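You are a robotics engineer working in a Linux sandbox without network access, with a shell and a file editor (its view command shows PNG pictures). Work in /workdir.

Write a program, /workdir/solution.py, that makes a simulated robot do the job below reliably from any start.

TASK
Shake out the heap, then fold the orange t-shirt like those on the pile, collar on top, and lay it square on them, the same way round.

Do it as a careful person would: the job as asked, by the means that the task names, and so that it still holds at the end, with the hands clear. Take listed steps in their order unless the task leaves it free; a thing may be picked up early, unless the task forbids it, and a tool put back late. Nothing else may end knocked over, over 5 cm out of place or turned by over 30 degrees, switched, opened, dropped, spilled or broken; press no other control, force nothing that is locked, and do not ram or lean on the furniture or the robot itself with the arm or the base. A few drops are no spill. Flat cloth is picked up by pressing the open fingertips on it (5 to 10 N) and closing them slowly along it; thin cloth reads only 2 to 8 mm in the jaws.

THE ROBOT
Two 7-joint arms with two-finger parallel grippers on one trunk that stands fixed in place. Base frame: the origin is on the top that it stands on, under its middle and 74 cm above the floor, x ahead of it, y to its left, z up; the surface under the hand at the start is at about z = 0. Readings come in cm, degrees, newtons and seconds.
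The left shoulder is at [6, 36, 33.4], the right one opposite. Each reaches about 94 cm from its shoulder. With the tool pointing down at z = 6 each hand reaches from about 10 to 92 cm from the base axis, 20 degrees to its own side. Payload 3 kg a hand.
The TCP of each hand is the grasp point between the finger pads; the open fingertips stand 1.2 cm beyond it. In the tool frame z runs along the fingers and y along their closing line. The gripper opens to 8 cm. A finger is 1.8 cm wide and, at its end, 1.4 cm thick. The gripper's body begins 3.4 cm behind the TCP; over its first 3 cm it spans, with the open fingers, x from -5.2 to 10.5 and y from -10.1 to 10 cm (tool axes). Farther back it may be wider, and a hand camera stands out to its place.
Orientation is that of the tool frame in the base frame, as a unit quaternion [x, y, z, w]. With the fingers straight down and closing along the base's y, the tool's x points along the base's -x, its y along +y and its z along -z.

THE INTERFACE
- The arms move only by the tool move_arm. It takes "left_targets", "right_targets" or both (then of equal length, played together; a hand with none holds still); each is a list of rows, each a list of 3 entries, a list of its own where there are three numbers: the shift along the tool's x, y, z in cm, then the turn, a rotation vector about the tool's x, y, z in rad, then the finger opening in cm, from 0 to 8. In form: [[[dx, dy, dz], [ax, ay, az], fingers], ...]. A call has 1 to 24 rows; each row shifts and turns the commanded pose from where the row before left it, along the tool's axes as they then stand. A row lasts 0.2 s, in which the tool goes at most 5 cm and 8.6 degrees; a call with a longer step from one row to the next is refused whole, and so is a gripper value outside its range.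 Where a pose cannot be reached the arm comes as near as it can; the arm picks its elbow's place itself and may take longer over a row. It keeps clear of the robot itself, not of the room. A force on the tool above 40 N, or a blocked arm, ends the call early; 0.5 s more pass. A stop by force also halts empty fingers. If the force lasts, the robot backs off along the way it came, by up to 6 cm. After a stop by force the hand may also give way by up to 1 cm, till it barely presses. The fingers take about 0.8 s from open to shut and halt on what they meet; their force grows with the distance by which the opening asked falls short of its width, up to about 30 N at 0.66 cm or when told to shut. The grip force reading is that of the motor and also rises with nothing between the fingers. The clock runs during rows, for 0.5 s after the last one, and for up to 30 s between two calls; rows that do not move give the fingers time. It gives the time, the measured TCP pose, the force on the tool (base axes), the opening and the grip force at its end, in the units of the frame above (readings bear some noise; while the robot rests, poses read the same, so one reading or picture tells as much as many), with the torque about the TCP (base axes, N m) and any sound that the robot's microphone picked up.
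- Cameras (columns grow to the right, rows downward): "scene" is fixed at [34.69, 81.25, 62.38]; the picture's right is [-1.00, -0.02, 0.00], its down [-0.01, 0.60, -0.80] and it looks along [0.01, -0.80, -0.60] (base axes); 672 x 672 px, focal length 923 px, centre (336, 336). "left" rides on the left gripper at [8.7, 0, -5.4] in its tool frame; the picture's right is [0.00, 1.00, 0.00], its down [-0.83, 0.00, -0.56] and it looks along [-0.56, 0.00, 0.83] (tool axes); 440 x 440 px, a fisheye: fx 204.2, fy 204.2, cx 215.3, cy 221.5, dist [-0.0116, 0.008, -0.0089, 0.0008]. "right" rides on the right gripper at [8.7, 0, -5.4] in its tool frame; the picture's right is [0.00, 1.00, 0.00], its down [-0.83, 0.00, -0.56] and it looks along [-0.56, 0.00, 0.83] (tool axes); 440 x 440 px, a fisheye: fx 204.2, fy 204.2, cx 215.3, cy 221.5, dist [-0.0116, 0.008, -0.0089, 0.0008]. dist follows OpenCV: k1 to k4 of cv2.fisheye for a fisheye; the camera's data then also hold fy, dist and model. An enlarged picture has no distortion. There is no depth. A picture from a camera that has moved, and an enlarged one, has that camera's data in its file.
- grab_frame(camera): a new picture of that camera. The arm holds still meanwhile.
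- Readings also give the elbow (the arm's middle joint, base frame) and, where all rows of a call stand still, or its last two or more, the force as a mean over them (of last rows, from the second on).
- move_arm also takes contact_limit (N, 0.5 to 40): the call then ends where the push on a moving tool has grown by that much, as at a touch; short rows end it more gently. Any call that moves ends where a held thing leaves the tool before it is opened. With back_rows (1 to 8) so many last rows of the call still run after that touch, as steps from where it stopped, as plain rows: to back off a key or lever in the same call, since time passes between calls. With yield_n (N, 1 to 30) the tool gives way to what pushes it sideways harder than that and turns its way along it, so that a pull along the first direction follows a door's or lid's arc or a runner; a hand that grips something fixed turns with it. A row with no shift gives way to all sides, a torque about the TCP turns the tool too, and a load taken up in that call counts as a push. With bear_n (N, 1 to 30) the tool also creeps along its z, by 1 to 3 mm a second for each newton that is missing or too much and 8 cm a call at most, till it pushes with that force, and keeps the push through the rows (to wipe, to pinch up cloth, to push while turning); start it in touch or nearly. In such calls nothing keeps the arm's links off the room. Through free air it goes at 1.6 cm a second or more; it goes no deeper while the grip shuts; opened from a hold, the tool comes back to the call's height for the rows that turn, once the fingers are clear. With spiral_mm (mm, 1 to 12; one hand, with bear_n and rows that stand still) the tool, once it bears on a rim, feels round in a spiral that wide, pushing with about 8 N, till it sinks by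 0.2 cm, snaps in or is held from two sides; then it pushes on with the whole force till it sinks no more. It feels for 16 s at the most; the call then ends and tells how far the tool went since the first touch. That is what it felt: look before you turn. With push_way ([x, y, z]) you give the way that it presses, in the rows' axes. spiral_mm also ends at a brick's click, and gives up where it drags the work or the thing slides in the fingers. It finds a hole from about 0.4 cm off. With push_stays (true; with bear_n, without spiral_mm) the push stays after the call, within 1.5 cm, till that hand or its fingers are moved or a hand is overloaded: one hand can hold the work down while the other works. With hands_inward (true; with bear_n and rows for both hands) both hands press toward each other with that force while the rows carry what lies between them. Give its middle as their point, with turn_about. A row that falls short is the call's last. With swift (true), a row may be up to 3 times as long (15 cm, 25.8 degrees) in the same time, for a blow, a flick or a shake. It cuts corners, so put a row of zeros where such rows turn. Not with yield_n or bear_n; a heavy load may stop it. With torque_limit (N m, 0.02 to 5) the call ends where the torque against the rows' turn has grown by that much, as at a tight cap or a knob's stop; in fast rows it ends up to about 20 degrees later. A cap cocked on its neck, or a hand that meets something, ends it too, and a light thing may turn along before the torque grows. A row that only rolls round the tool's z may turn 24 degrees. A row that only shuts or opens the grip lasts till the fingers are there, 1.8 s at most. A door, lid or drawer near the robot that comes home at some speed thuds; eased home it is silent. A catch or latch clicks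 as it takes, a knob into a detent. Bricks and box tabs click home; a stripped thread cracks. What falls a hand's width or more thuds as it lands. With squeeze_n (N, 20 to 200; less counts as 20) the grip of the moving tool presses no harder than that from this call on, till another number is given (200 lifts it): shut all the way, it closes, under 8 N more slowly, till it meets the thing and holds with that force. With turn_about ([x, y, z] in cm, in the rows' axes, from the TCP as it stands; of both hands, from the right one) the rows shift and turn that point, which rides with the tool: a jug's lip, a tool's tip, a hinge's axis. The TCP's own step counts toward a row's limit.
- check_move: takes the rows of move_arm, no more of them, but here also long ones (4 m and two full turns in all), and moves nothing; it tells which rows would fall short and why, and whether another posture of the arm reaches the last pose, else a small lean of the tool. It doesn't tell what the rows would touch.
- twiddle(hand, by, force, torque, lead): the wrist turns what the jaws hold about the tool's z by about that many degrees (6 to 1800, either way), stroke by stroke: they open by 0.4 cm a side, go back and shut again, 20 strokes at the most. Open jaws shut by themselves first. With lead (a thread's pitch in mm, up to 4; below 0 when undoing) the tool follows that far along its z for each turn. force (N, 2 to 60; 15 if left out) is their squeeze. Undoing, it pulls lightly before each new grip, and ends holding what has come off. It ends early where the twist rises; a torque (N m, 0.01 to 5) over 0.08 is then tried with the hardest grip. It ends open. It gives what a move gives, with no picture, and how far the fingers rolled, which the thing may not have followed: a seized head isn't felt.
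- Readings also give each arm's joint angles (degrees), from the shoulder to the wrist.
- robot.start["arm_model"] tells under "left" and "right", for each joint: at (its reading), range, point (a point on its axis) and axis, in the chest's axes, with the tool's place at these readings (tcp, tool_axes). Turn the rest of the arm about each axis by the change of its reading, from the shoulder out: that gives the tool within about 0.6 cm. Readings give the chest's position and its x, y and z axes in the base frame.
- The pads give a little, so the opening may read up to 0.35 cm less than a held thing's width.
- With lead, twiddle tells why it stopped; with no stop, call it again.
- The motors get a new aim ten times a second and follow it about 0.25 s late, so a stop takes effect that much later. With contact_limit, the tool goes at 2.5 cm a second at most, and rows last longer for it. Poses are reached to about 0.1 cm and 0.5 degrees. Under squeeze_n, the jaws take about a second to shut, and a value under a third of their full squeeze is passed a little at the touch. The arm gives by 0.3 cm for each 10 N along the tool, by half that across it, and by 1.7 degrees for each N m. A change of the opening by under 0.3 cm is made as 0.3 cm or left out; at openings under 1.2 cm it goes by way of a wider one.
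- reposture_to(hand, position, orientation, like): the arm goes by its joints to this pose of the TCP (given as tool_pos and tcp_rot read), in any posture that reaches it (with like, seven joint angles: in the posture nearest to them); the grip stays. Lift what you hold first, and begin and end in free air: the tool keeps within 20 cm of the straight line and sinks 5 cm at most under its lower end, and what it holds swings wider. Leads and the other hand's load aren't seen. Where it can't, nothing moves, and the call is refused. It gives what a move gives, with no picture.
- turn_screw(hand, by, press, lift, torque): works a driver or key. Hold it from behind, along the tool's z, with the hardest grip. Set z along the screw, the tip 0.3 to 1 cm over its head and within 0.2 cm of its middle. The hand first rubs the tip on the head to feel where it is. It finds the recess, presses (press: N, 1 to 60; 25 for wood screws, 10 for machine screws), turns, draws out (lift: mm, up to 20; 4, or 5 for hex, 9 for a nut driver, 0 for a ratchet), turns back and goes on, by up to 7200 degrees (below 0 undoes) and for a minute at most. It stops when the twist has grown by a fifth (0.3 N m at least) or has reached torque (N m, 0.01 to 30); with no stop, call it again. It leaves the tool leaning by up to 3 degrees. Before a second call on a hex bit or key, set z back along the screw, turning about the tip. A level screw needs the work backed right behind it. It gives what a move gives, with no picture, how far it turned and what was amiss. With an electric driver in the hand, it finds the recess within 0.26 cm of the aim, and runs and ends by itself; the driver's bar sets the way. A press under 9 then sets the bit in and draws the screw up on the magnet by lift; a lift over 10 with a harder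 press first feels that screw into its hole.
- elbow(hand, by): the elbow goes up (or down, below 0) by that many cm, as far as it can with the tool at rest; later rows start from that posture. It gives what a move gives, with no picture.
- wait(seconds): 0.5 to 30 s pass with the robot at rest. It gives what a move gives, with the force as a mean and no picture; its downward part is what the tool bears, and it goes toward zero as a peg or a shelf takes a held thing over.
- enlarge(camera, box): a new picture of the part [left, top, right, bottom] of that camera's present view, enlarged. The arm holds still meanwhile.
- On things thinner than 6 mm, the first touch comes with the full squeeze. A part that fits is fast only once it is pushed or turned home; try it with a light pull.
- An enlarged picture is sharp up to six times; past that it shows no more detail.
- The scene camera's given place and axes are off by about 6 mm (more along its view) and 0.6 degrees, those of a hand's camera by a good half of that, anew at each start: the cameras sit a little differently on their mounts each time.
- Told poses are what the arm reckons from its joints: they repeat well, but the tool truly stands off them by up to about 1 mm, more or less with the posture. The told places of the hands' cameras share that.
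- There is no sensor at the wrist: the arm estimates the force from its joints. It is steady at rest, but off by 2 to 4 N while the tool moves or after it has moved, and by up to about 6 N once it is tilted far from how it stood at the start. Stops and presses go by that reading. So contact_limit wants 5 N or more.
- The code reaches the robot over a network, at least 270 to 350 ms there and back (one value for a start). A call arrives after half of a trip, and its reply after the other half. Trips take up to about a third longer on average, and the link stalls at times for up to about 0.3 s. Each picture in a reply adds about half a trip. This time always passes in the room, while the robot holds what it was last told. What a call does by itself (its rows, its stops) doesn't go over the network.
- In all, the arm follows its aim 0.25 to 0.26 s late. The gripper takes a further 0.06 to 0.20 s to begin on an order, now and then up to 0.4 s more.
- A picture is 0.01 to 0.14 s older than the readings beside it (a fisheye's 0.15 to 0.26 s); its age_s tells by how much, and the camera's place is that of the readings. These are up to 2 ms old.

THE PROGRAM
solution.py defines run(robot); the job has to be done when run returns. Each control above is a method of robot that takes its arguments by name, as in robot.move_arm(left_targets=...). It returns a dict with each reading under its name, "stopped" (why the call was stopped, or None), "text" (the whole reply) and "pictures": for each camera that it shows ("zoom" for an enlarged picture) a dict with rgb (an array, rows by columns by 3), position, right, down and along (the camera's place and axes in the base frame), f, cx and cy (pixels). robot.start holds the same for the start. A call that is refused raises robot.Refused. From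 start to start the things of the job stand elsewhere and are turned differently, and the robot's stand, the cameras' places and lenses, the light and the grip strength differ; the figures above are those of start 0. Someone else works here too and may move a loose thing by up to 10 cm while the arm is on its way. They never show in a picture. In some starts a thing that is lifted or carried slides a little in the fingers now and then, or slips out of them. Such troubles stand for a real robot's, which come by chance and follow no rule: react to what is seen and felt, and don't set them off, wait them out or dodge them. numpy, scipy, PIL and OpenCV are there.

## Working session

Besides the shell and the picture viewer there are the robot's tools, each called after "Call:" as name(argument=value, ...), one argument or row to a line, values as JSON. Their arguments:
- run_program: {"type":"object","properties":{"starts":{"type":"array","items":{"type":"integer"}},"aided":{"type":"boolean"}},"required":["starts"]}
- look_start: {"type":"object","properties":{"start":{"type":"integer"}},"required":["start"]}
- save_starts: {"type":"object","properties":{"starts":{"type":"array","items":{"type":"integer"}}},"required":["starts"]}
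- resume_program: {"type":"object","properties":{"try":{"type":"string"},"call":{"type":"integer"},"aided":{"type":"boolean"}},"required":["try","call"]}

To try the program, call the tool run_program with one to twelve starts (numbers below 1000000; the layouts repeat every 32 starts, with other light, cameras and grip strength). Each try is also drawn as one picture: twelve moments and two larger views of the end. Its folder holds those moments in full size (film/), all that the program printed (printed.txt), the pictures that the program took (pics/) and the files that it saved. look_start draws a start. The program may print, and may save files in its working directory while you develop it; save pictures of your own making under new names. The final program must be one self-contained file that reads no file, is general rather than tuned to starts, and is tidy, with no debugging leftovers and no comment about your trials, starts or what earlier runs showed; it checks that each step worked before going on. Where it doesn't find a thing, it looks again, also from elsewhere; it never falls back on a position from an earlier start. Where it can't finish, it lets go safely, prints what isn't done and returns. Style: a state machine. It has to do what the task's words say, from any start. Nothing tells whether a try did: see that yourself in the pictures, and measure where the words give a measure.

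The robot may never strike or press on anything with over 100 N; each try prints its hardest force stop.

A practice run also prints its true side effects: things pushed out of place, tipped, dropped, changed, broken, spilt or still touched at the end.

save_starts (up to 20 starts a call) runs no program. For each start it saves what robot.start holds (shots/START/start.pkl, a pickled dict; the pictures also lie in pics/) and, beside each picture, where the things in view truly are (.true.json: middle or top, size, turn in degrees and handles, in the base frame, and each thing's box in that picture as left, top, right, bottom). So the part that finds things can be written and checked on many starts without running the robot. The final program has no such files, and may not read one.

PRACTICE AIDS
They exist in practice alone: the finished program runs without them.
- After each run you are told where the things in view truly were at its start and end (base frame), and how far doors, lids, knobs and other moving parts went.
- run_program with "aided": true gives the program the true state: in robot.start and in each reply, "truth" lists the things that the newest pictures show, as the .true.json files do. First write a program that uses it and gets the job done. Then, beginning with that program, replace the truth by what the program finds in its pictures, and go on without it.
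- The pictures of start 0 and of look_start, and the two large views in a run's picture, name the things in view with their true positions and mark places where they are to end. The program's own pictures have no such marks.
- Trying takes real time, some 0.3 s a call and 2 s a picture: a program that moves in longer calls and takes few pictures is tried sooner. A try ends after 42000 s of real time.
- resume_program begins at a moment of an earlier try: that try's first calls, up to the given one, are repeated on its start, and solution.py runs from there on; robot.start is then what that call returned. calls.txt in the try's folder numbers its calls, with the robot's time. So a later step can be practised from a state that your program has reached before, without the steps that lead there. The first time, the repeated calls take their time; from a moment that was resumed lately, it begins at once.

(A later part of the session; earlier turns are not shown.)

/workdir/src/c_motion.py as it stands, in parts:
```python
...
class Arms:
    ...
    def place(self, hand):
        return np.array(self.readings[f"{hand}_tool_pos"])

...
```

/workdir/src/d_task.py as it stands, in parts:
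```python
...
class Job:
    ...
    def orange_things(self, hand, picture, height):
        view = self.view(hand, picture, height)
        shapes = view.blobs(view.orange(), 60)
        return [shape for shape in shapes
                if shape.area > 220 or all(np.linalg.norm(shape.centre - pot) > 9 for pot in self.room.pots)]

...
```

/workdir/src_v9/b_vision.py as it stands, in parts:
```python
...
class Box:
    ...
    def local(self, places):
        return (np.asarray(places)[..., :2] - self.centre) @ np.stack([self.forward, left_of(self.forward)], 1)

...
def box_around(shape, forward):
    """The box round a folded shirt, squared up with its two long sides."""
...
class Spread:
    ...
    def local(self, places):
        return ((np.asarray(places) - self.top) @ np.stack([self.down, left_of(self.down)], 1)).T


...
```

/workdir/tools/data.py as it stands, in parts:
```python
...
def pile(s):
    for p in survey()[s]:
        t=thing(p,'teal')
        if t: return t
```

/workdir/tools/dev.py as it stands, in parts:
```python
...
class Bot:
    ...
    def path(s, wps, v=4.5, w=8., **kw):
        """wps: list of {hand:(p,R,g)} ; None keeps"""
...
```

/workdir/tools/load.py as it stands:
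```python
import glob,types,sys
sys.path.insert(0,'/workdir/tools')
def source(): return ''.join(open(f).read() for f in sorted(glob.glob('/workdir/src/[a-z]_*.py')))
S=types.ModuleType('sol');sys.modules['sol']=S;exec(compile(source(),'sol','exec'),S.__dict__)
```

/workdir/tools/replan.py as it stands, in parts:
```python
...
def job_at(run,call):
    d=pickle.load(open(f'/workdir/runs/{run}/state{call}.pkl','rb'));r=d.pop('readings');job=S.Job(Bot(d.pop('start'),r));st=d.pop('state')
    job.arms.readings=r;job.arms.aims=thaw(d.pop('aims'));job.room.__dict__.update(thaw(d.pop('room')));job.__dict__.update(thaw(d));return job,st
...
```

```bash
cd /workdir; cat /tmp/pk.py; echo ------; cat tools/t_check.py; echo ------; cat tools/mockall.sh; echo -----; cat tools/mock.py | head -120; echo; python3 /tmp/pk.py 030
```

```text
import sys,glob,pickle,numpy as np,re
sys.path.insert(0,'/workdir/tools')
from replan import job_at,S
for run in sys.argv[1:]:
  for d in sorted(glob.glob(f'/workdir/runs/{run}_start*')):
    P=pickle.load(open(d+'/pics.pkl','rb')); calls=sorted(int(f.split('state')[1][:-4]) for f in glob.glob(d+'/state*.pkl'))
    out=''
    for tag in('inspect_packet','check'):
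        p=next((p for p in P if p['tag']==tag and p['zoom']),None)
        if p is None: continue
        job,st=job_at(d.split('/')[-1],max(c for c in calls if c<p['call'])); pile=job.room.pile
        shirt=job.orange_things(p['cam'],p,1.3 if tag!='check' else 5.2)[0]; b=S.box_around(shirt,-job.spread.down if tag!='check' else pile.forward)
        t=[t for t in p['truth'] or [] if t['name'].startswith('orange')][0]
        loc=lambda q:b.local(np.array(q))
        n=loc(t['neck']); H=np.array([loc(q) for q in t['own_corners'][:2]])
        o=b.local(shirt.outline); f=[o[(np.abs(o[:,1]-s*5.5)<1)&(o[:,0]<0),0].mean() for s in(1,-1)]
        out+=f" | L {b.length:.1f} W {b.width:.1f} neck-fold {n[0]+b.length/2:.1f} nlat {n[1]:.1f} hem-neck {H[0,0]-n[0]:.1f} {H[1,0]-n[0]:.1f} hlat {H[:,1].mean():.1f} foldskew {f[0]-f[1]:.1f} exc {b.excess(shirt.outline):.1f} fill {shirt.area/b.length/b.width:.2f}"
        if tag!='check': out+=' pl %.1f turn %.0f'%(pile.length,S.wrapped(S.bearing(b.forward)-S.bearing(-job.spread.down)))
    print(d[-3:],out)
------
# t_check.py RUN.. : the final check's measures, with the present source
import sys,glob,pickle,numpy as np
sys.path.insert(0,'/workdir/tools')
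from replan import job_at,S
for run in sys.argv[1:]:
  for d in sorted(glob.glob(f'/workdir/runs/{run}_start*')):
    P=pickle.load(open(d+'/pics.pkl','rb')); calls=sorted(int(f.split('state')[1][:-4]) for f in glob.glob(d+'/state*.pkl'))
    for p in P:
        if p['tag']!='check' or not p['zoom']: continue
        job,st=job_at(d.split('/')[-1],max(c for c in calls if c<p['call'])); pile=job.room.pile
        shirt=job.orange_things(p['cam'],p,S.PILE_HEIGHT+1.0)[0]; laid=S.box_around(shirt,pile.forward)
        sizes=S.vec(laid.length-pile.length,laid.width-pile.width)-S.PILE_RIM; edges=np.abs(pile.local(laid.centre))+np.abs(sizes)/2
        show=max((laid.excess(q.outline) for q in shirt.view.blobs(shirt.view.teal(),10)),default=0); sun=S.find_sun(shirt); c=S.find_collar(shirt,-laid.forward)
        t=[t for t in p['truth'] or [] if t['name'].startswith('orange')]
        print(d[-7:],p['call'],'LW %.1f %.1f'%(laid.length,laid.width),'sizes',sizes,'off',pile.local(laid.centre),'edges',edges,'teal %.1f'%show,'excess %.1f'%laid.excess(shirt.outline),'turn %.1f'%S.wrapped(S.bearing(laid.forward)-S.bearing(pile.forward)),'sun',sun is not None and laid.local(sun)-[laid.length/2-S.SUN_DOWN,0],'collar',c is not None and round(laid.local(c)[1],1),'top',t and t[0]['top_z'])
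------
cd /workdir/tools; (OMP_NUM_THREADS=1 python3 mock.py $(seq 0 15) > /tmp/m1.txt 2>&1 &  OMP_NUM_THREADS=1 python3 mock.py $(seq 16 31) > /tmp/m2.txt 2>&1; wait); cat /tmp/m1.txt /tmp/m2.txt | grep -v "^The shirt lies" | cut -c1-${1:-330}
-----
from load import S;from data import *;from layouts import WALL
import numpy as np,cv2,sys,time
from scipy.spatial.transform import Rotation as Rot
np.set_printoptions(precision=1,suppress=True,linewidth=200)
D=survey()
LEFT={**{i:55 for i in range(32)},4:60,8:60,10:60,21:60,7:65,14:65,18:65,30:65,16:70}
HALF=[(0,.8),(3,.55),(5,0),(6,.7),(13.5,4.3),(23.5,10.5),(19.5,18.3),(15.6,17)]
def flat(L,l=None,r=None):
    side=lambda w:[(v,u) for u,v in HALF]+[(L,15.6)] if w is None else [(v,u) for u,v in HALF[:4]]+[(2.2,w),(L,w)]
    return np.array(side(l)+[(v,-u) for v,u in side(r)[::-1]])
PULL=True
class Mock:
    class Refused(Exception): pass
    def __init__(m,s):
        m.start=start(s);m.s=s;m.r={k:v for k,v in m.start.items() if k not in('pictures','arm_model')};m.rows=0;m.calls=0;m.log=[]
        m.tc={h:S.PlanView(m.start['pictures'][h],0,(22,48,-10,50)).table_colour for h in S.HANDS}
        v=S.PlanView(D[s][1],4,(10,WALL[s]-1,LEFT[s]-132,0),m.tc['right']);m.pile=v.blobs(v.teal(),200)[0].outline
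        v=S.PlanView(D[s][1],8,(10,WALL[s]-1,LEFT[s]-132,0),m.tc['right']);m.pot=v.blobs(v.orange(),50)[0].outline
        t=thing(D[s][0],'orange');t0=thing(D[0][3],'orange');v=S.PlanView(D[0][3],.6,(20,64,10,54),S.PlanView(start(0)['pictures']['left'],0,(22,48,-10,50)).table_colour)
        o=v.blobs(v.orange(),100)[0].outline-t0['centre'][:2];a=np.radians(S.bearing(np.subtract(t['neck'],t['centre']))-S.bearing(np.subtract(t0['neck'],t0['centre'])))
        m.shirt=o@np.array([[np.cos(a),np.sin(a)],[-np.sin(a),np.cos(a)]])+t['centre'][:2];m.z=.6;m.print=False
    def move_arm(m,left_targets=None,right_targets=None,**k):
        if m.job.trail: m.trail=list(m.job.trail)
        m.calls+=1;m.rows+=len(left_targets or right_targets);r=dict(m.r);f=3 if k.get('swift') else 1
        for h,rows in(('left',left_targets),('right',right_targets)):
            if not rows: continue
            assert len(rows)<=24
            p=np.array(r[h+'_tool_pos']);R=Rot.from_quat(r[h+'_tcp_rot'])
            for d,a,g in rows:
                assert np.linalg.norm(d)<=5*f and np.degrees(np.linalg.norm(a))<=8.6*f and 0<=g<=8,(d,a,g)
                p=p+R.apply(d);R=R*Rot.from_rotvec(a)
                if g>.65 and r[h+'_finger_gap']<.65: m.rel[h]=p.copy();m.log.append((m.job.state,'rel',h,p,R))
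                r[h+'_finger_gap']=max(g,.6)
            if 'bear_n' in k and g>0: m.log.append((m.job.state,'pin',h,p,R))
            r[h+'_tool_pos']=p.tolist();r[h+'_tcp_rot']=R.as_quat().tolist();r[h+'_elbow']=[0,0,99]
        r['stopped']=None;m.r=r
        if m.rel: m.script();m.rel={}
        return r
    rel={}
    def script(m):
        st=m.job.state;c=np.mean(list(m.rel.values()),0)[:2]
        if st=='hang': m.shirt=c+np.array([(0,-2),(6,15),(6,32),(0,44),(-4,36),(-7,20)])
        if st=='shake_open':
            x=m.trail[-3]['left'].place[0]-1;L=min(31,x-c[0]+4);m.N=c[0];m.shirt=np.array([x-L,c[1]])+np.array([(0,23),(3,22),(7,15.6),(L,15.6),(L,-15.6),(7,-15.6),(3,-22),(0,-23)])
        if st=='spread_out':
            x=m.trail[4]['left'].place[0];tip=max(x,c[0]-39.8);m.L=min(43,WALL[m.s]-.6-tip);m.o=np.array([tip,c[1]+.5]);m.shirt=m.o+flat(m.L)*[1,1];m.print=False;m.w={};m.T=x
        if st=='draw_in':
            P=[p for s_,k,h,p,R in m.log if s_==st and k=='pin'][-2:];d=np.mean(P,0)[0]-c[0];m.L-=d-.7;m.crew+=' draw%.0f@%.0f'%(d,np.mean(P,0)[0]-m.o[0]);m.shirt=m.o+flat(m.L,8.6,8.6)
        if st=='fold_hem': m.crew+=' g%.1f %s'%(np.mean([p[0] for s_,k,h,p,R in m.log if s_==st and k=='pin'][-2:])-m.o[0],'END' if abs(m.log[-1][4].as_matrix()[0,1])>.85 else 'side');m.shirt=m.o+flat(22.2,9,9)
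        if st=='fold_side': m.w[m.job.side]=8.7;m.crew=getattr(m,'crew','')+' '+''.join(h[0] for h in sorted(m.rel,key=lambda h:m.rel[h][0]));m.shirt=m.o+flat(m.L,m.w.get('left'),m.w.get('right'))
        if st=='stack': m.shirt=m.pile;m.z=5.7;m.print=True
    def elbow(m,**k): return m.r
    def reposture_to(m,**k): return m.r
    def wait(m,**k): return m.r
    def render(m,h):
        cam=m.job.arms.camera(h);u,v=np.meshgrid(np.arange(440.),np.arange(440.));x=(u-cam['cx'])/cam['f'];y=(v-cam['cy'])/cam['fy'];d=np.hypot(x,y)+1e-9;th=d*(1+.0116*d*d)
        ray=(np.sin(th)*x/d)[...,None]*cam['right']+(np.sin(th)*y/d)[...,None]*cam['down']+np.cos(th)[...,None]*cam['along']
        hit=lambda z:cam['position'][:2]+ray[...,:2]*((z-cam['position'][2])/np.minimum(ray[...,2],-1e-3))[...,None]
        P=hit(0);im=np.ones((440,440,3));im[(P[...,0]>WALL[m.s])|(P[...,1]>LEFT[m.s])|(P[...,1]<LEFT[m.s]-133)]=(1.52,1.23,1)
        for poly,z,c in((m.pile,4,(1.1,1.33,1.15)),(m.pot,8,(1.3,.65,.4)),(m.shirt,m.z,(1.9,.95,.55))):
            T=cv2.fillPoly(np.zeros((1000,2000),'u1'),[((poly+[0,100])[:,::-1]*10).round().astype('i4')],1);Q=hit(z)
            im[cv2.remap(T,((Q[...,1]+100)*10).astype('f4'),(Q[...,0]*10).astype('f4'),0)>0]=c
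        if m.print: im[np.linalg.norm(hit(m.z)-m.job.room.pile.place(-2.7,0),axis=-1)<2]=(2,1.8,.5)
        return dict(cam,rgb=np.clip(im*m.tc[h],0,255).astype('u1'))
    def grab_frame(m,camera): m.calls+=1;return {'pictures':{camera:m.render(camera)}}
    def enlarge(m,camera,box): m.calls+=1;return {'pictures':{'zoom':m.render(camera)}}
def go(s,verbose=False):
    m=Mock(s);t=time.process_time();m.job=job=S.Job(m);trail=[]
    for n in ('survey', 'inspect', 'hang', 'shake_open', 'spread_out', 'inspect_sides', 'fold_side', 'draw_in', 'fold_hem', 'inspect_packet', 'stack', 'check', 'recover', 'give_up'):
        if not hasattr(job,n): continue
        def w(n=n,f=getattr(job,n)):
            job.state=n;trail.append(n[:6])
            if n=='recover' or len(trail)>26: raise KeyError
            return f()
        setattr(job,n,w)
    try: job.run()
    except KeyError: pass
    print(s,'wall',WALL[s],trail[-2:],len(trail),'N %.0f T %.1f top %.0f,%.0f L %.0f'%(getattr(m,'N',0),getattr(m,'T',0),*getattr(m,'o',(0,0)),getattr(m,'L',0)),getattr(m,'crew',''),'rows',m.rows,'calls',m.calls,'cpu %.0f'%(time.process_time()-t),'|',*['%s.%s.%s(%d,%d)'%(st[-4:],k,h[0],*l) for st,k,h,p,R in m.log for z in[-R.as_matrix()[:,2]] for l in[np.round(S.unit(z[:2])*np.degrees(np.arccos(min(z[2],1))))] if np.linalg.norm(l)>22 and k=='pin'])
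    if verbose:
        for st,k,h,p,R in m.log: M=R.as_matrix();print('   ',st,k,h,p,'cam dir',M[:2,0],'lean',S.unit(-M[:2,2])*np.degrees(np.arccos(min(-M[2,2],1))))
if __name__=='__main__':
    ss=[int(a) for a in sys.argv[1:]] or range(32)
    for s in ss: go(s,len(ss)==1)

512  | L 21.3 W 18.4 neck-fold 21.1 nlat 1.4 hem-neck -1.4 -1.3 hlat 2.1 foldskew -0.1 exc 0.3 fill 0.96 pl 21.5 turn -1 | L 22.5 W 18.1 neck-fold 21.9 nlat -1.8 hem-neck -3.1 -4.1 hlat -1.8 foldskew 0.1 exc 0.8 fill 0.97
513  | L 22.0 W 17.2 neck-fold 18.8 nlat -0.1 hem-neck 2.7 2.4 hlat -0.0 foldskew 0.2 exc 0.3 fill 0.97 pl 21.1 turn -1 | L 21.0 W 16.3 neck-fold 20.1 nlat 0.7 hem-neck -0.4 -0.2 hlat -0.5 foldskew -0.2 exc 0.9 fill 0.98
514  | L 21.5 W 17.9 neck-fold 20.6 nlat -1.4 hem-neck -0.0 0.1 hlat -0.7 foldskew 0.3 exc 0.5 fill 0.97 pl 21.3 turn -0 | L 23.0 W 18.1 neck-fold 21.9 nlat 1.1 hem-neck -4.0 -5.8 hlat -2.6 foldskew -0.4 exc 0.5 fill 0.95
515  | L 22.0 W 17.6 neck-fold 21.0 nlat 0.7 hem-neck 0.3 -1.0 hlat 0.6 foldskew -0.1 exc 0.8 fill 0.96 pl 21.0 turn 2 | L 22.2 W 17.6 neck-fold 21.2 nlat 0.8 hem-neck -2.5 -2.8 hlat 0.2 foldskew -0.3 exc 0.8 fill 0.96
516  | L 21.7 W 17.5 neck-fold 19.2 nlat 0.2 hem-neck 2.1 1.8 hlat -0.2 foldskew -0.1 exc 0.3 fill 0.99 pl 21.3 turn -2 | L 20.8 W 17.7 neck-fold 20.1 nlat -0.9 hem-neck 0.4 0.5 hlat 0.1 foldskew -0.6 exc 0.6 fill 0.97
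517  | L 21.3 W 18.1 neck-fold 20.1 nlat 1.2 hem-neck 1.2 1.0 hlat -0.9 foldskew -0.4 exc 0.8 fill 0.97 pl 21.5 turn -3 | L 21.9 W 18.8 neck-fold 20.2 nlat -2.0 hem-neck -1.4 -1.1 hlat -0.9 foldskew -1.2 exc 1.2 fill 0.92
518  | L 22.9 W 18.1 neck-fold 18.8 nlat -1.0 hem-neck 3.7 3.1 hlat 0.7 foldskew -0.0 exc 0.3 fill 0.96 pl 21.3 turn -0 | L 21.0 W 17.4 neck-fold 20.3 nlat 0.9 hem-neck 0.6 0.1 hlat 0.0 foldskew -0.3 exc 0.8 fill 0.97
519  | L 21.6 W 17.3 neck-fold 20.7 nlat -0.1 hem-neck 0.6 -0.4 hlat 0.7 foldskew 0.4 exc 0.6 fill 0.96 pl 21.7 turn 5 | L 21.9 W 17.3 neck-fold 21.1 nlat 0.7 hem-neck -2.3 -4.4 hlat -0.8 foldskew -0.3 exc 0.6 fill 0.99
520  | L 21.9 W 17.3 neck-fold 19.6 nlat 0.1 hem-neck 2.4 1.4 hlat -0.2 foldskew -0.2 exc 0.4 fill 0.98 pl 21.4 turn 0 | L 21.8 W 17.3 neck-fold 20.8 nlat 0.9 hem-neck -0.8 -0.2 hlat 0.7 foldskew -0.1 exc 1.1 fill 0.97
521  | L 20.9 W 17.8 neck-fold 19.8 nlat -0.6 hem-neck 0.8 0.8 hlat -1.0 foldskew 0.1 exc 0.2 fill 0.98 pl 21.5 turn 1 | L 21.9 W 18.2 neck-fold 21.0 nlat 1.7 hem-neck -1.5 -1.5 hlat -0.8 foldskew -0.3 exc 0.4 fill 0.95
522  | L 21.4 W 17.3 neck-fold 20.2 nlat -1.0 hem-neck 0.2 0.3 hlat -1.2 foldskew 0.8 exc 0.3 fill 0.96 pl 21.1 turn -0 | L 21.7 W 16.9 neck-fold 20.4 nlat 0.5 hem-neck -3.3 -1.7 hlat -1.4 foldskew 0.0 exc 0.5 fill 0.97
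523 
```

```bash
cd /workdir; cat > /tmp/pk2.py <<'E'
import sys,glob,pickle,numpy as np,re
sys.path.insert(0,'/workdir/tools')
from replan import job_at,S
np.set_printoptions(precision=1,suppress=True,linewidth=200)
for run in sys.argv[1:]:
  for d in sorted(glob.glob(f'/workdir/runs/{run}_start*')):
    P=pickle.load(open(d+'/pics.pkl','rb')); calls=sorted(int(f.split('state')[1][:-4]) for f in glob.glob(d+'/state*.pkl'))
    p=next((p for p in P if p['tag']=='inspect_packet' and p['zoom']),None)
    if p is None: continue
    job,st=job_at(d.split('/')[-1],max(c for c in calls if c<p['call'])); pile=job.room.pile; sp=job.spread
    shirt=job.orange_things(p['cam'],p,1.3)[0]; b=S.box_around(shirt,-sp.down)
    t=[t for t in p['truth'] or [] if t['name'].startswith('orange')][0]
    q=[x for x in P if x['tag']=='inspect_sides' and x['zoom'] and x['call']<p['call']][-1]
    t0=[t for t in q['truth'] or [] if t['name'].startswith('orange')][0]
    L=lambda x:sp.local(np.array(x)[:2])
    fold=sp.local(b.place(-b.length/2,0))[0]; front=sp.local(b.place(b.length/2,0))[0]
    print(d[-7:],'wall %.0f'%job.room.wall,'draw' if 'draw_in' in job.history else '    ','len %.1f strip %.1f'%(sp.length,job.strip_length),'neck before',L(t0['neck']),'after',L(t['neck']),'hem before',np.array([L(c)[0] for c in t0['own_corners'][:2]]),'after',np.array([L(c)[0] for c in t['own_corners'][:2]]),'fold %.1f front %.1f pile %.1f'%(fold,front,pile.length),end=' ')
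    p=next((p for p in P if p['tag']=='check' and p['zoom']),None)
    if p is None: print();continue
    job,st=job_at(d.split('/')[-1],max(c for c in calls if c<p['call'])); pile=job.room.pile
    shirt=job.orange_things(p['cam'],p,5.2)[0]; c=S.box_around(shirt,pile.forward); o=pile.local(c.centre)[0]
    t=[t for t in p['truth'] or [] if t['name'].startswith('orange')][0]
    print('| L %.1f front %.1f back %.1f neck %.1f'%(c.length,o+c.length/2,o-c.length/2,pile.local(np.array(t['neck']))[0]),'px %.0f'%pile.centre[0])
E
python3 /tmp/pk2.py 030 029 028 2>&1 | cut -c1-260; ls runs | sed 's/_start.*//' | sort | uniq -c | tail -8
```

```text
tart512 wall 65      len 42.2 strip 42.2 neck before [ 0.3 -0.4] after [ 0.9 -0.6] hem before [41.8 41.2] after [2.3 2.1] fold 21.9 front 0.7 pile 21.5 | L 22.5 front 10.8 back -11.7 neck 10.2 px 34
tart513 wall 65      len 43.4 strip 43.4 neck before [1.5 0.2] after [1.9 0.2] hem before [43.3 43. ] after [-0.8 -0.5] fold 20.7 front -1.3 pile 21.1 | L 21.0 front 8.3 back -12.7 neck 7.4 px 31
tart514 wall 65      len 43.3 strip 43.3 neck before [0.8 0.7] after [1.6 1.1] hem before [42.8 42.6] after [1.6 1.5] fold 22.2 front 0.7 pile 21.3 | L 23.0 front 12.1 back -10.9 neck 11.0 px 39
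tart515 wall 74      len 43.3 strip 43.3 neck before [ 0.7 -0.7] after [ 1.5 -0.7] hem before [43. 42.] after [1.  2.5] fold 22.4 front 0.5 pile 21.0 | L 22.2 front 11.4 back -10.8 neck 10.4 px 52
tart516 wall 70      len 43.7 strip 43.7 neck before [1.5 0.2] after [2.  0.3] hem before [42.7 43.2] after [-0.   0.1] fold 21.2 front -0.6 pile 21.3 | L 20.8 front 8.3 back -12.5 neck 7.5 px 42
tart517 wall 65      len 43.1 strip 43.1 neck before [1.1 0.3] after [1.7 0.2] hem before [43.3 42.7] after [0.8 0.6] fold 21.8 front 0.5 pile 21.5 | L 21.9 front 10.1 back -11.9 neck 8.1 px 37
tart518 wall 75      len 44.5 strip 44.5 neck before [1.9 0.4] after [2.6 0.6] hem before [44.4 43.6] after [-1.1 -0.5] fold 21.4 front -1.5 pile 21.3 | L 21.0 front 7.6 back -13.3 neck 6.9 px 35
tart519 wall 66      len 43.7 strip 43.7 neck before [ 0.8 -0.3] after [ 1.8 -0.7] hem before [43.3 42.8] after [1.  2.5] fold 22.4 front 0.9 pile 21.7 | L 21.9 front 11.5 back -10.4 neck 10.7 px 42
tart520 wall 70      len 43.4 strip 43.4 neck before [ 1.1 -0.1] after [1.8 0.2] hem before [43.5 42.9] after [-0.6  0.5] fold 21.4 front -0.5 pile 21.4 | L 21.8 front 9.1 back -12.7 neck 8.1 px 31
tart521 wall 55 draw len 32.3 strip 43.9 neck before [ 1.2 -0. ] after [ 1.2 -0. ] hem before [32. 32.] after [0.4 0.4] fold 20.9 front 0.1 pile 21.5 | L 21.9 front 9.8 back -12.1 neck 8.5 px 30
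tart522 wall 60 draw len 40.6 strip 43.5 neck before [1.2 0.6] after [1.3 0.8] hem before [40. 40.] after [1.1 1. ] fold 21.5 front 0.2 pile 21.1 | L 21.7 front 10.0 back -11.6 neck 8.7 px 33
tart480 wall 65      len 42.5 strip 42.5 neck before [0.2 0.6] after [0.8 1. ] hem before [42.2 41.9] after [0.6 1.8] fold 21.8 front 0.5 pile 21.5 | L 22.3 front 11.4 back -10.9 neck 11.5 px 34
tart483 wall 75      len 43.2 strip 43.2 neck before [ 0.8 -0.1] after [ 1.3 -0. ] hem before [42.5 42.1] after [-0.9  0.3] fold 21.1 front -0.4 pile 20.9 | L 20.9 front 10.6 back -10.4 neck 9.6 px 52
tart484 wall 69      len 43.6 strip 43.6 neck before [1.2 0.1] after [1.9 0.1] hem before [43.8 42.4] after [7.4 8. ] fold 22.0 front -0.1 pile 21.4 
tart490 wall 60 draw len 39.7 strip 42.9 neck before [ 0.6 -0.1] after [ 0.6 -0.1] hem before [40.1 40. ] after [-0.4 -0.4] fold 20.8 front -0.0 pile 21.2 | L 21.8 front 10.9 back -10.9 neck 9.9 px 33
tart492 wall 76      len 43.4 strip 43.4 neck before [0.7 0.3] after [1.4 0.3] hem before [42.5 42.5] after [0.9 0.5] fold 22.0 front 0.4 pile 21.7 | L 23.4 front 11.9 back -11.5 neck 10.7 px 47
tart496 wall 70      len 43.3 strip 43.3 neck before [0.9 0.2] after [1.6 0.2] hem before [43.7 42.6] after [-3.  -0.8] fold 20.3 front -2.7 pile 20.9 | L 21.7 front 9.6 back -12.0 neck 7.5 px 49
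tart497 wall 64      len 43.7 strip 43.7 neck before [0.9 0.2] after [1.5 0.2] hem before [43.5 42.9] after [-1.1 -0.8] fold 20.9 front -0.6 pile 20.8 | L 20.7 front 10.1 back -10.6 neck 8.9 px 36
tart498 wall 54 draw len 33.0 strip 43.1 neck before [1.1 0.2] after [1.  0.2] hem before [33.  32.8] after [-1.5 -0.3] fold 20.4 front -1.6 pile 21.2 | L 21.2 front 9.7 back -11.6 neck 9.3 px 32
tart502 wall 75      len 43.4 strip 43.4 neck before [0.2 0.3] after [0.7 0.4] hem before [42.8 41.4] after [0.4 1.3] fold 22.0 front 0.0 pile 21.4 | L 22.6 front 11.7 back -11.0 neck 10.0 px 55
tart509 wall 49 draw len 33.3 strip 43.9 neck before [ 1.1 -0. ] after [ 1.1 -0. ] hem before [32.4 32.8] after [6.8 5.9] fold 19.9 front 0.1 pile 21.1 
tart510 wall 55 draw len 30.8 strip 42.5 neck before [ 0.6 -0.4] after [ 0.6 -0.5] hem before [30.1 30.6] after [11.2 12.6] fold 20.3 front -0.4 pile 21.7 | L 21.2 front 10.4 back -10.7 neck 9.1 px 30
tart448 wall 64      len 43.8 strip 43.8 neck before [ 1.5 -0.3] after [ 2.1 -0.3] hem before [43.5 42.9] after [7.2 6.4] fold 21.5 front 0.7 pile 21.0 | L 21.7 front 8.3 back -13.4 neck 7.6 px 34
tart450 wall 66      len 42.7 strip 42.7 neck before [0.2 0.3] after [0.9 0.4] hem before [41.8 42.2] after [4.4 3.7] fold 23.7 front 0.6 pile 21.7 | L 25.1 front 12.6 back -12.4 neck 11.6 px 39
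tart451 wall 74      len 43.5 strip 43.5 neck before [2.  0.2] after [2.5 0.3] hem before [43.9 43.4] after [6.5 1.4] fold 20.9 front 0.3 pile 21.0 | L 20.3 front 7.2 back -13.1 neck 6.8 px 52
tart452 wall 70      len 42.8 strip 42.8 neck before [0.6 0.4] after [0.9 0.6] hem before [42.2 42.1] after [10.3 10.1] fold 22.5 front 0.1 pile 21.3 | L 22.8 front 11.2 back -11.6 neck 10.2 px 42
tart455 wall 65      len 42.9 strip 42.9 neck before [ 0.7 -0.1] after [ 1.1 -0.3] hem before [42.9 42.6] after [2.1 2.3] fold 22.4 front 0.4 pile 21.3 | L 23.4 front 11.5 back -11.9 neck 11.0 px 42
tart457 wall 55 draw len 34.7 strip 43.9 neck before [ 1.7 -0. ] after [ 1.7 -0. ] hem before [33.7 35.3] after [10.3  8.5] fold 22.2 front -0.1 pile 21.6 | L 24.6 front 11.6 back -13.0 neck 9.4 px 30
tart458 wall 60 draw len 39.7 strip 42.7 neck before [ 0.6 -0.3] after [ 0.6 -0.3] hem before [40.5 39.8] after [9.7 9.6] fold 21.5 front 0.2 pile 21.3 | L 22.7 front 10.5 back -12.2 neck 9.2 px 33
tart460 wall 75      len 43.2 strip 43.2 neck before [ 1.2 -0.5] after [2. 0.] hem before [42.7 43.2] after [8.8 9.4] fold 22.3 front 0.7 pile 21.0 | L 19.4 front 7.0 back -12.4 neck 5.4 px 46
tart462 wall 75      len 43.3 strip 43.3 neck before [0.7 0. ] after [ 1.4 -0.1] hem before [43.3 42. ] after [-0.2  2.3] fold 21.6 front 0.2 pile 20.9 | L 22.2 front 10.5 back -11.6 neck 10.3 px 41
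tart467 wall 65      len 43.0 strip 43.0 neck before [0.9 0.7] after [0.9 0.7] hem before [43.2 42.3] after [9.7 5.1] fold 22.9 front 0.2 pile 21.3 | L 23.8 front 11.5 back -12.4 neck 11.1 px 45
tart470 wall 76      len 43.2 strip 43.2 neck before [ 1.1 -0.4] after [ 1.9 -0.5] hem before [43.6 42.4] after [11.  10.2] fold 22.7 front 0.5 pile 21.6 | L 23.4 front 10.3 back -13.1 neck 8.9 px 55
     12 023
      1 024
     12 025
     12 026
     12 027
     12 028
     12 029
     12 030
```

```bash
cd /workdir; ls -d src_v*; for v in src_v8 src_v9; do echo == $v; sed -n '/def stack/,/def check/p' $v/d_task.py; done
```

```text
src_v1
src_v2
src_v3
src_v4
src_v5
src_v6
src_v7
src_v8
src_v8b
src_v9
== src_v8
    def stack(self):
        """Lifts the folded shirt by its fold, and lays it on the pile collar first, which turns its front up.

        Where the hands reach that far, the collar touches down beyond its place, so that the front is drawn smooth.
        """
        packet, pile = self.packet, self.room.pile
        floor = PILE_HEIGHT * pile.covers(packet.centre)
        length = packet.length + (-FOLD_SHIFT if floor else FOLD_SHIFT)
        span, hang = np.clip(packet.width - 4.8, 12, 13.5), length - 2.3
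        across = leftward(left_of(packet.forward))
        fold = self.end_grips(packet.centre, -packet.forward, span, floor + 2.8, 5 if floor else 10)
        turn = wrapped(bearing(pile.forward) - bearing(packet.forward), 180)

        def over_pile(ahead, z, yaws):
            return {h: Aim(at(pile.place(ahead, SIDE[h] * (span / 2 + 0.4)), PILE_HEIGHT + z), yaws[h] + turn, 0.0,
                           tuple(SPLAY * SIDE[h] * left_of(pile.forward))) for h in HANDS}

        def plans_for(yaws):
            grips = {h: replace(grip, yaw=yaws[h]) for h, grip in fold.items()}
            lift = [{h: aim.to(at(aim.place[:2] + aim.drift + back * packet.forward + 0.4 * SIDE[h] * across, z),
                               gap=0.0, lean=tuple(SPLAY * SIDE[h] * across)) for h, aim in grips.items()}
                    for back, z in ((1.5, floor + 10), (6.5, floor + 19), (3.5, PILE_HEIGHT + hang + 3.5))]
            short = next((short for short in np.arange(0, 6, 0.5)
                          if self.room.effort([over_pile(length / 2 + 3 - short, hang + 0.5, yaws)]) < 40), 6)
            far, near = length / 2 + 3 - short, 5.1 - length / 2 - np.clip(short - 2.2, 0, 1.5)
            back = max(2.5 - short, 1.0)
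            lay = [(far, hang + 3.2), (far, hang + 0.5), (far - back, hang - 1.7), (far - back - 7, hang - 8.7)]
            return [([grips] + lift + [over_pile(ahead, z, yaws) for ahead, z in
                                       lay + [(near + 2.8 + early, 5.6 + early), (near + early, 3.2 + early)]],
                     5 * early + 8 * short) for early in (0, 1.3, 2.6, 4)]

        choices = [choice for yaws in turns_of(dict.fromkeys(HANDS, closing_along(packet.forward)))
                   for choice in plans_for(yaws)]
        plan = self.easiest(*zip(*choices))
        self.take(plan, least=0.55, force=9.0)
        self.carry(plan[1:5], slack=3.0, speed=4.0)
        self.carry(plan[5:], slack=4.0, speed=3.0)
        self.shirt_near, self.last_look = pile.centre, "check"
        self.let_go(HANDS, 3.5, -3 * pile.forward)
        return "check"

    def check(self):
== src_v9
    def stack(self):
        """Lifts the folded shirt by its fold, and lays it on the pile collar first, which turns its front up.

        Where the hands reach that far, the collar touches down beyond its place, so that the front is drawn smooth.
        """
        packet, pile = self.packet, self.room.pile
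        floor = PILE_HEIGHT * pile.covers(packet.centre)
        length = packet.length + (-FOLD_SHIFT if floor else FOLD_SHIFT)
        span, hang = np.clip(packet.width - 4.8, 12, 13.5), length - 2.3
        across = leftward(left_of(packet.forward))
        fold = self.end_grips(packet.centre, -packet.forward, span, floor + 2.8, 5 if floor else 10)
        turn = wrapped(bearing(pile.forward) - bearing(packet.forward), 180)

        def over_pile(ahead, z, yaws):
            return {h: Aim(at(pile.place(ahead, SIDE[h] * (span / 2 + 0.4)), PILE_HEIGHT + z), yaws[h] + turn, 0.0,
                           tuple(SPLAY * SIDE[h] * left_of(pile.forward))) for h in HANDS}

        def plans_for(yaws):
            grips = {h: replace(grip, yaw=yaws[h]) for h, grip in fold.items()}
            lift = [{h: aim.to(at(aim.place[:2] + aim.drift + back * packet.forward + 0.4 * SIDE[h] * across, z),
                               gap=0.0, lean=tuple(SPLAY * SIDE[h] * across)) for h, aim in grips.items()}
                    for back, z in ((1.5, floor + 10), (6.5, floor + 19), (3.5, PILE_HEIGHT + hang + 3.5))]
            short = next((short for short in np.arange(0, 6, 0.5)
                          if self.room.effort([over_pile(length / 2 + 3 - short, hang + 0.5, yaws)]) < 40), 6)
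            far, near = length / 2 + 3 - short, 5.1 - length / 2 - np.clip(short - 2.2, 0, 1.5)
            back = max(2.5 - short, 1.0)
            lay = [(far, hang + 3.2), (far, hang + 0.5), (far - back, hang - 1.7), (far - back - 7, hang - 8.7)]
            return [([grips] + lift + [over_pile(ahead, z, yaws) for ahead, z in
                                       lay + [(near + 2.8 + early, 5.6 + early), (near + early, 3.2 + early)]],
                     5 * early + 8 * short) for early in (0, 1.3, 2.6, 4)]

        choices = [choice for yaws in turns_of(dict.fromkeys(HANDS, closing_along(packet.forward)))
                   for choice in plans_for(yaws)]
        plan = self.easiest(*zip(*choices))
        self.take(plan, least=0.55, force=9.0)
        self.carry(plan[1:5], slack=3.0, speed=4.0)
        self.carry(plan[5:], slack=4.0, speed=3.0)
        self.shirt_near, self.last_look = pile.centre, "check"
        self.let_go(HANDS, 3.5, -3 * pile.forward)
        return "check"

    def check(self):
```

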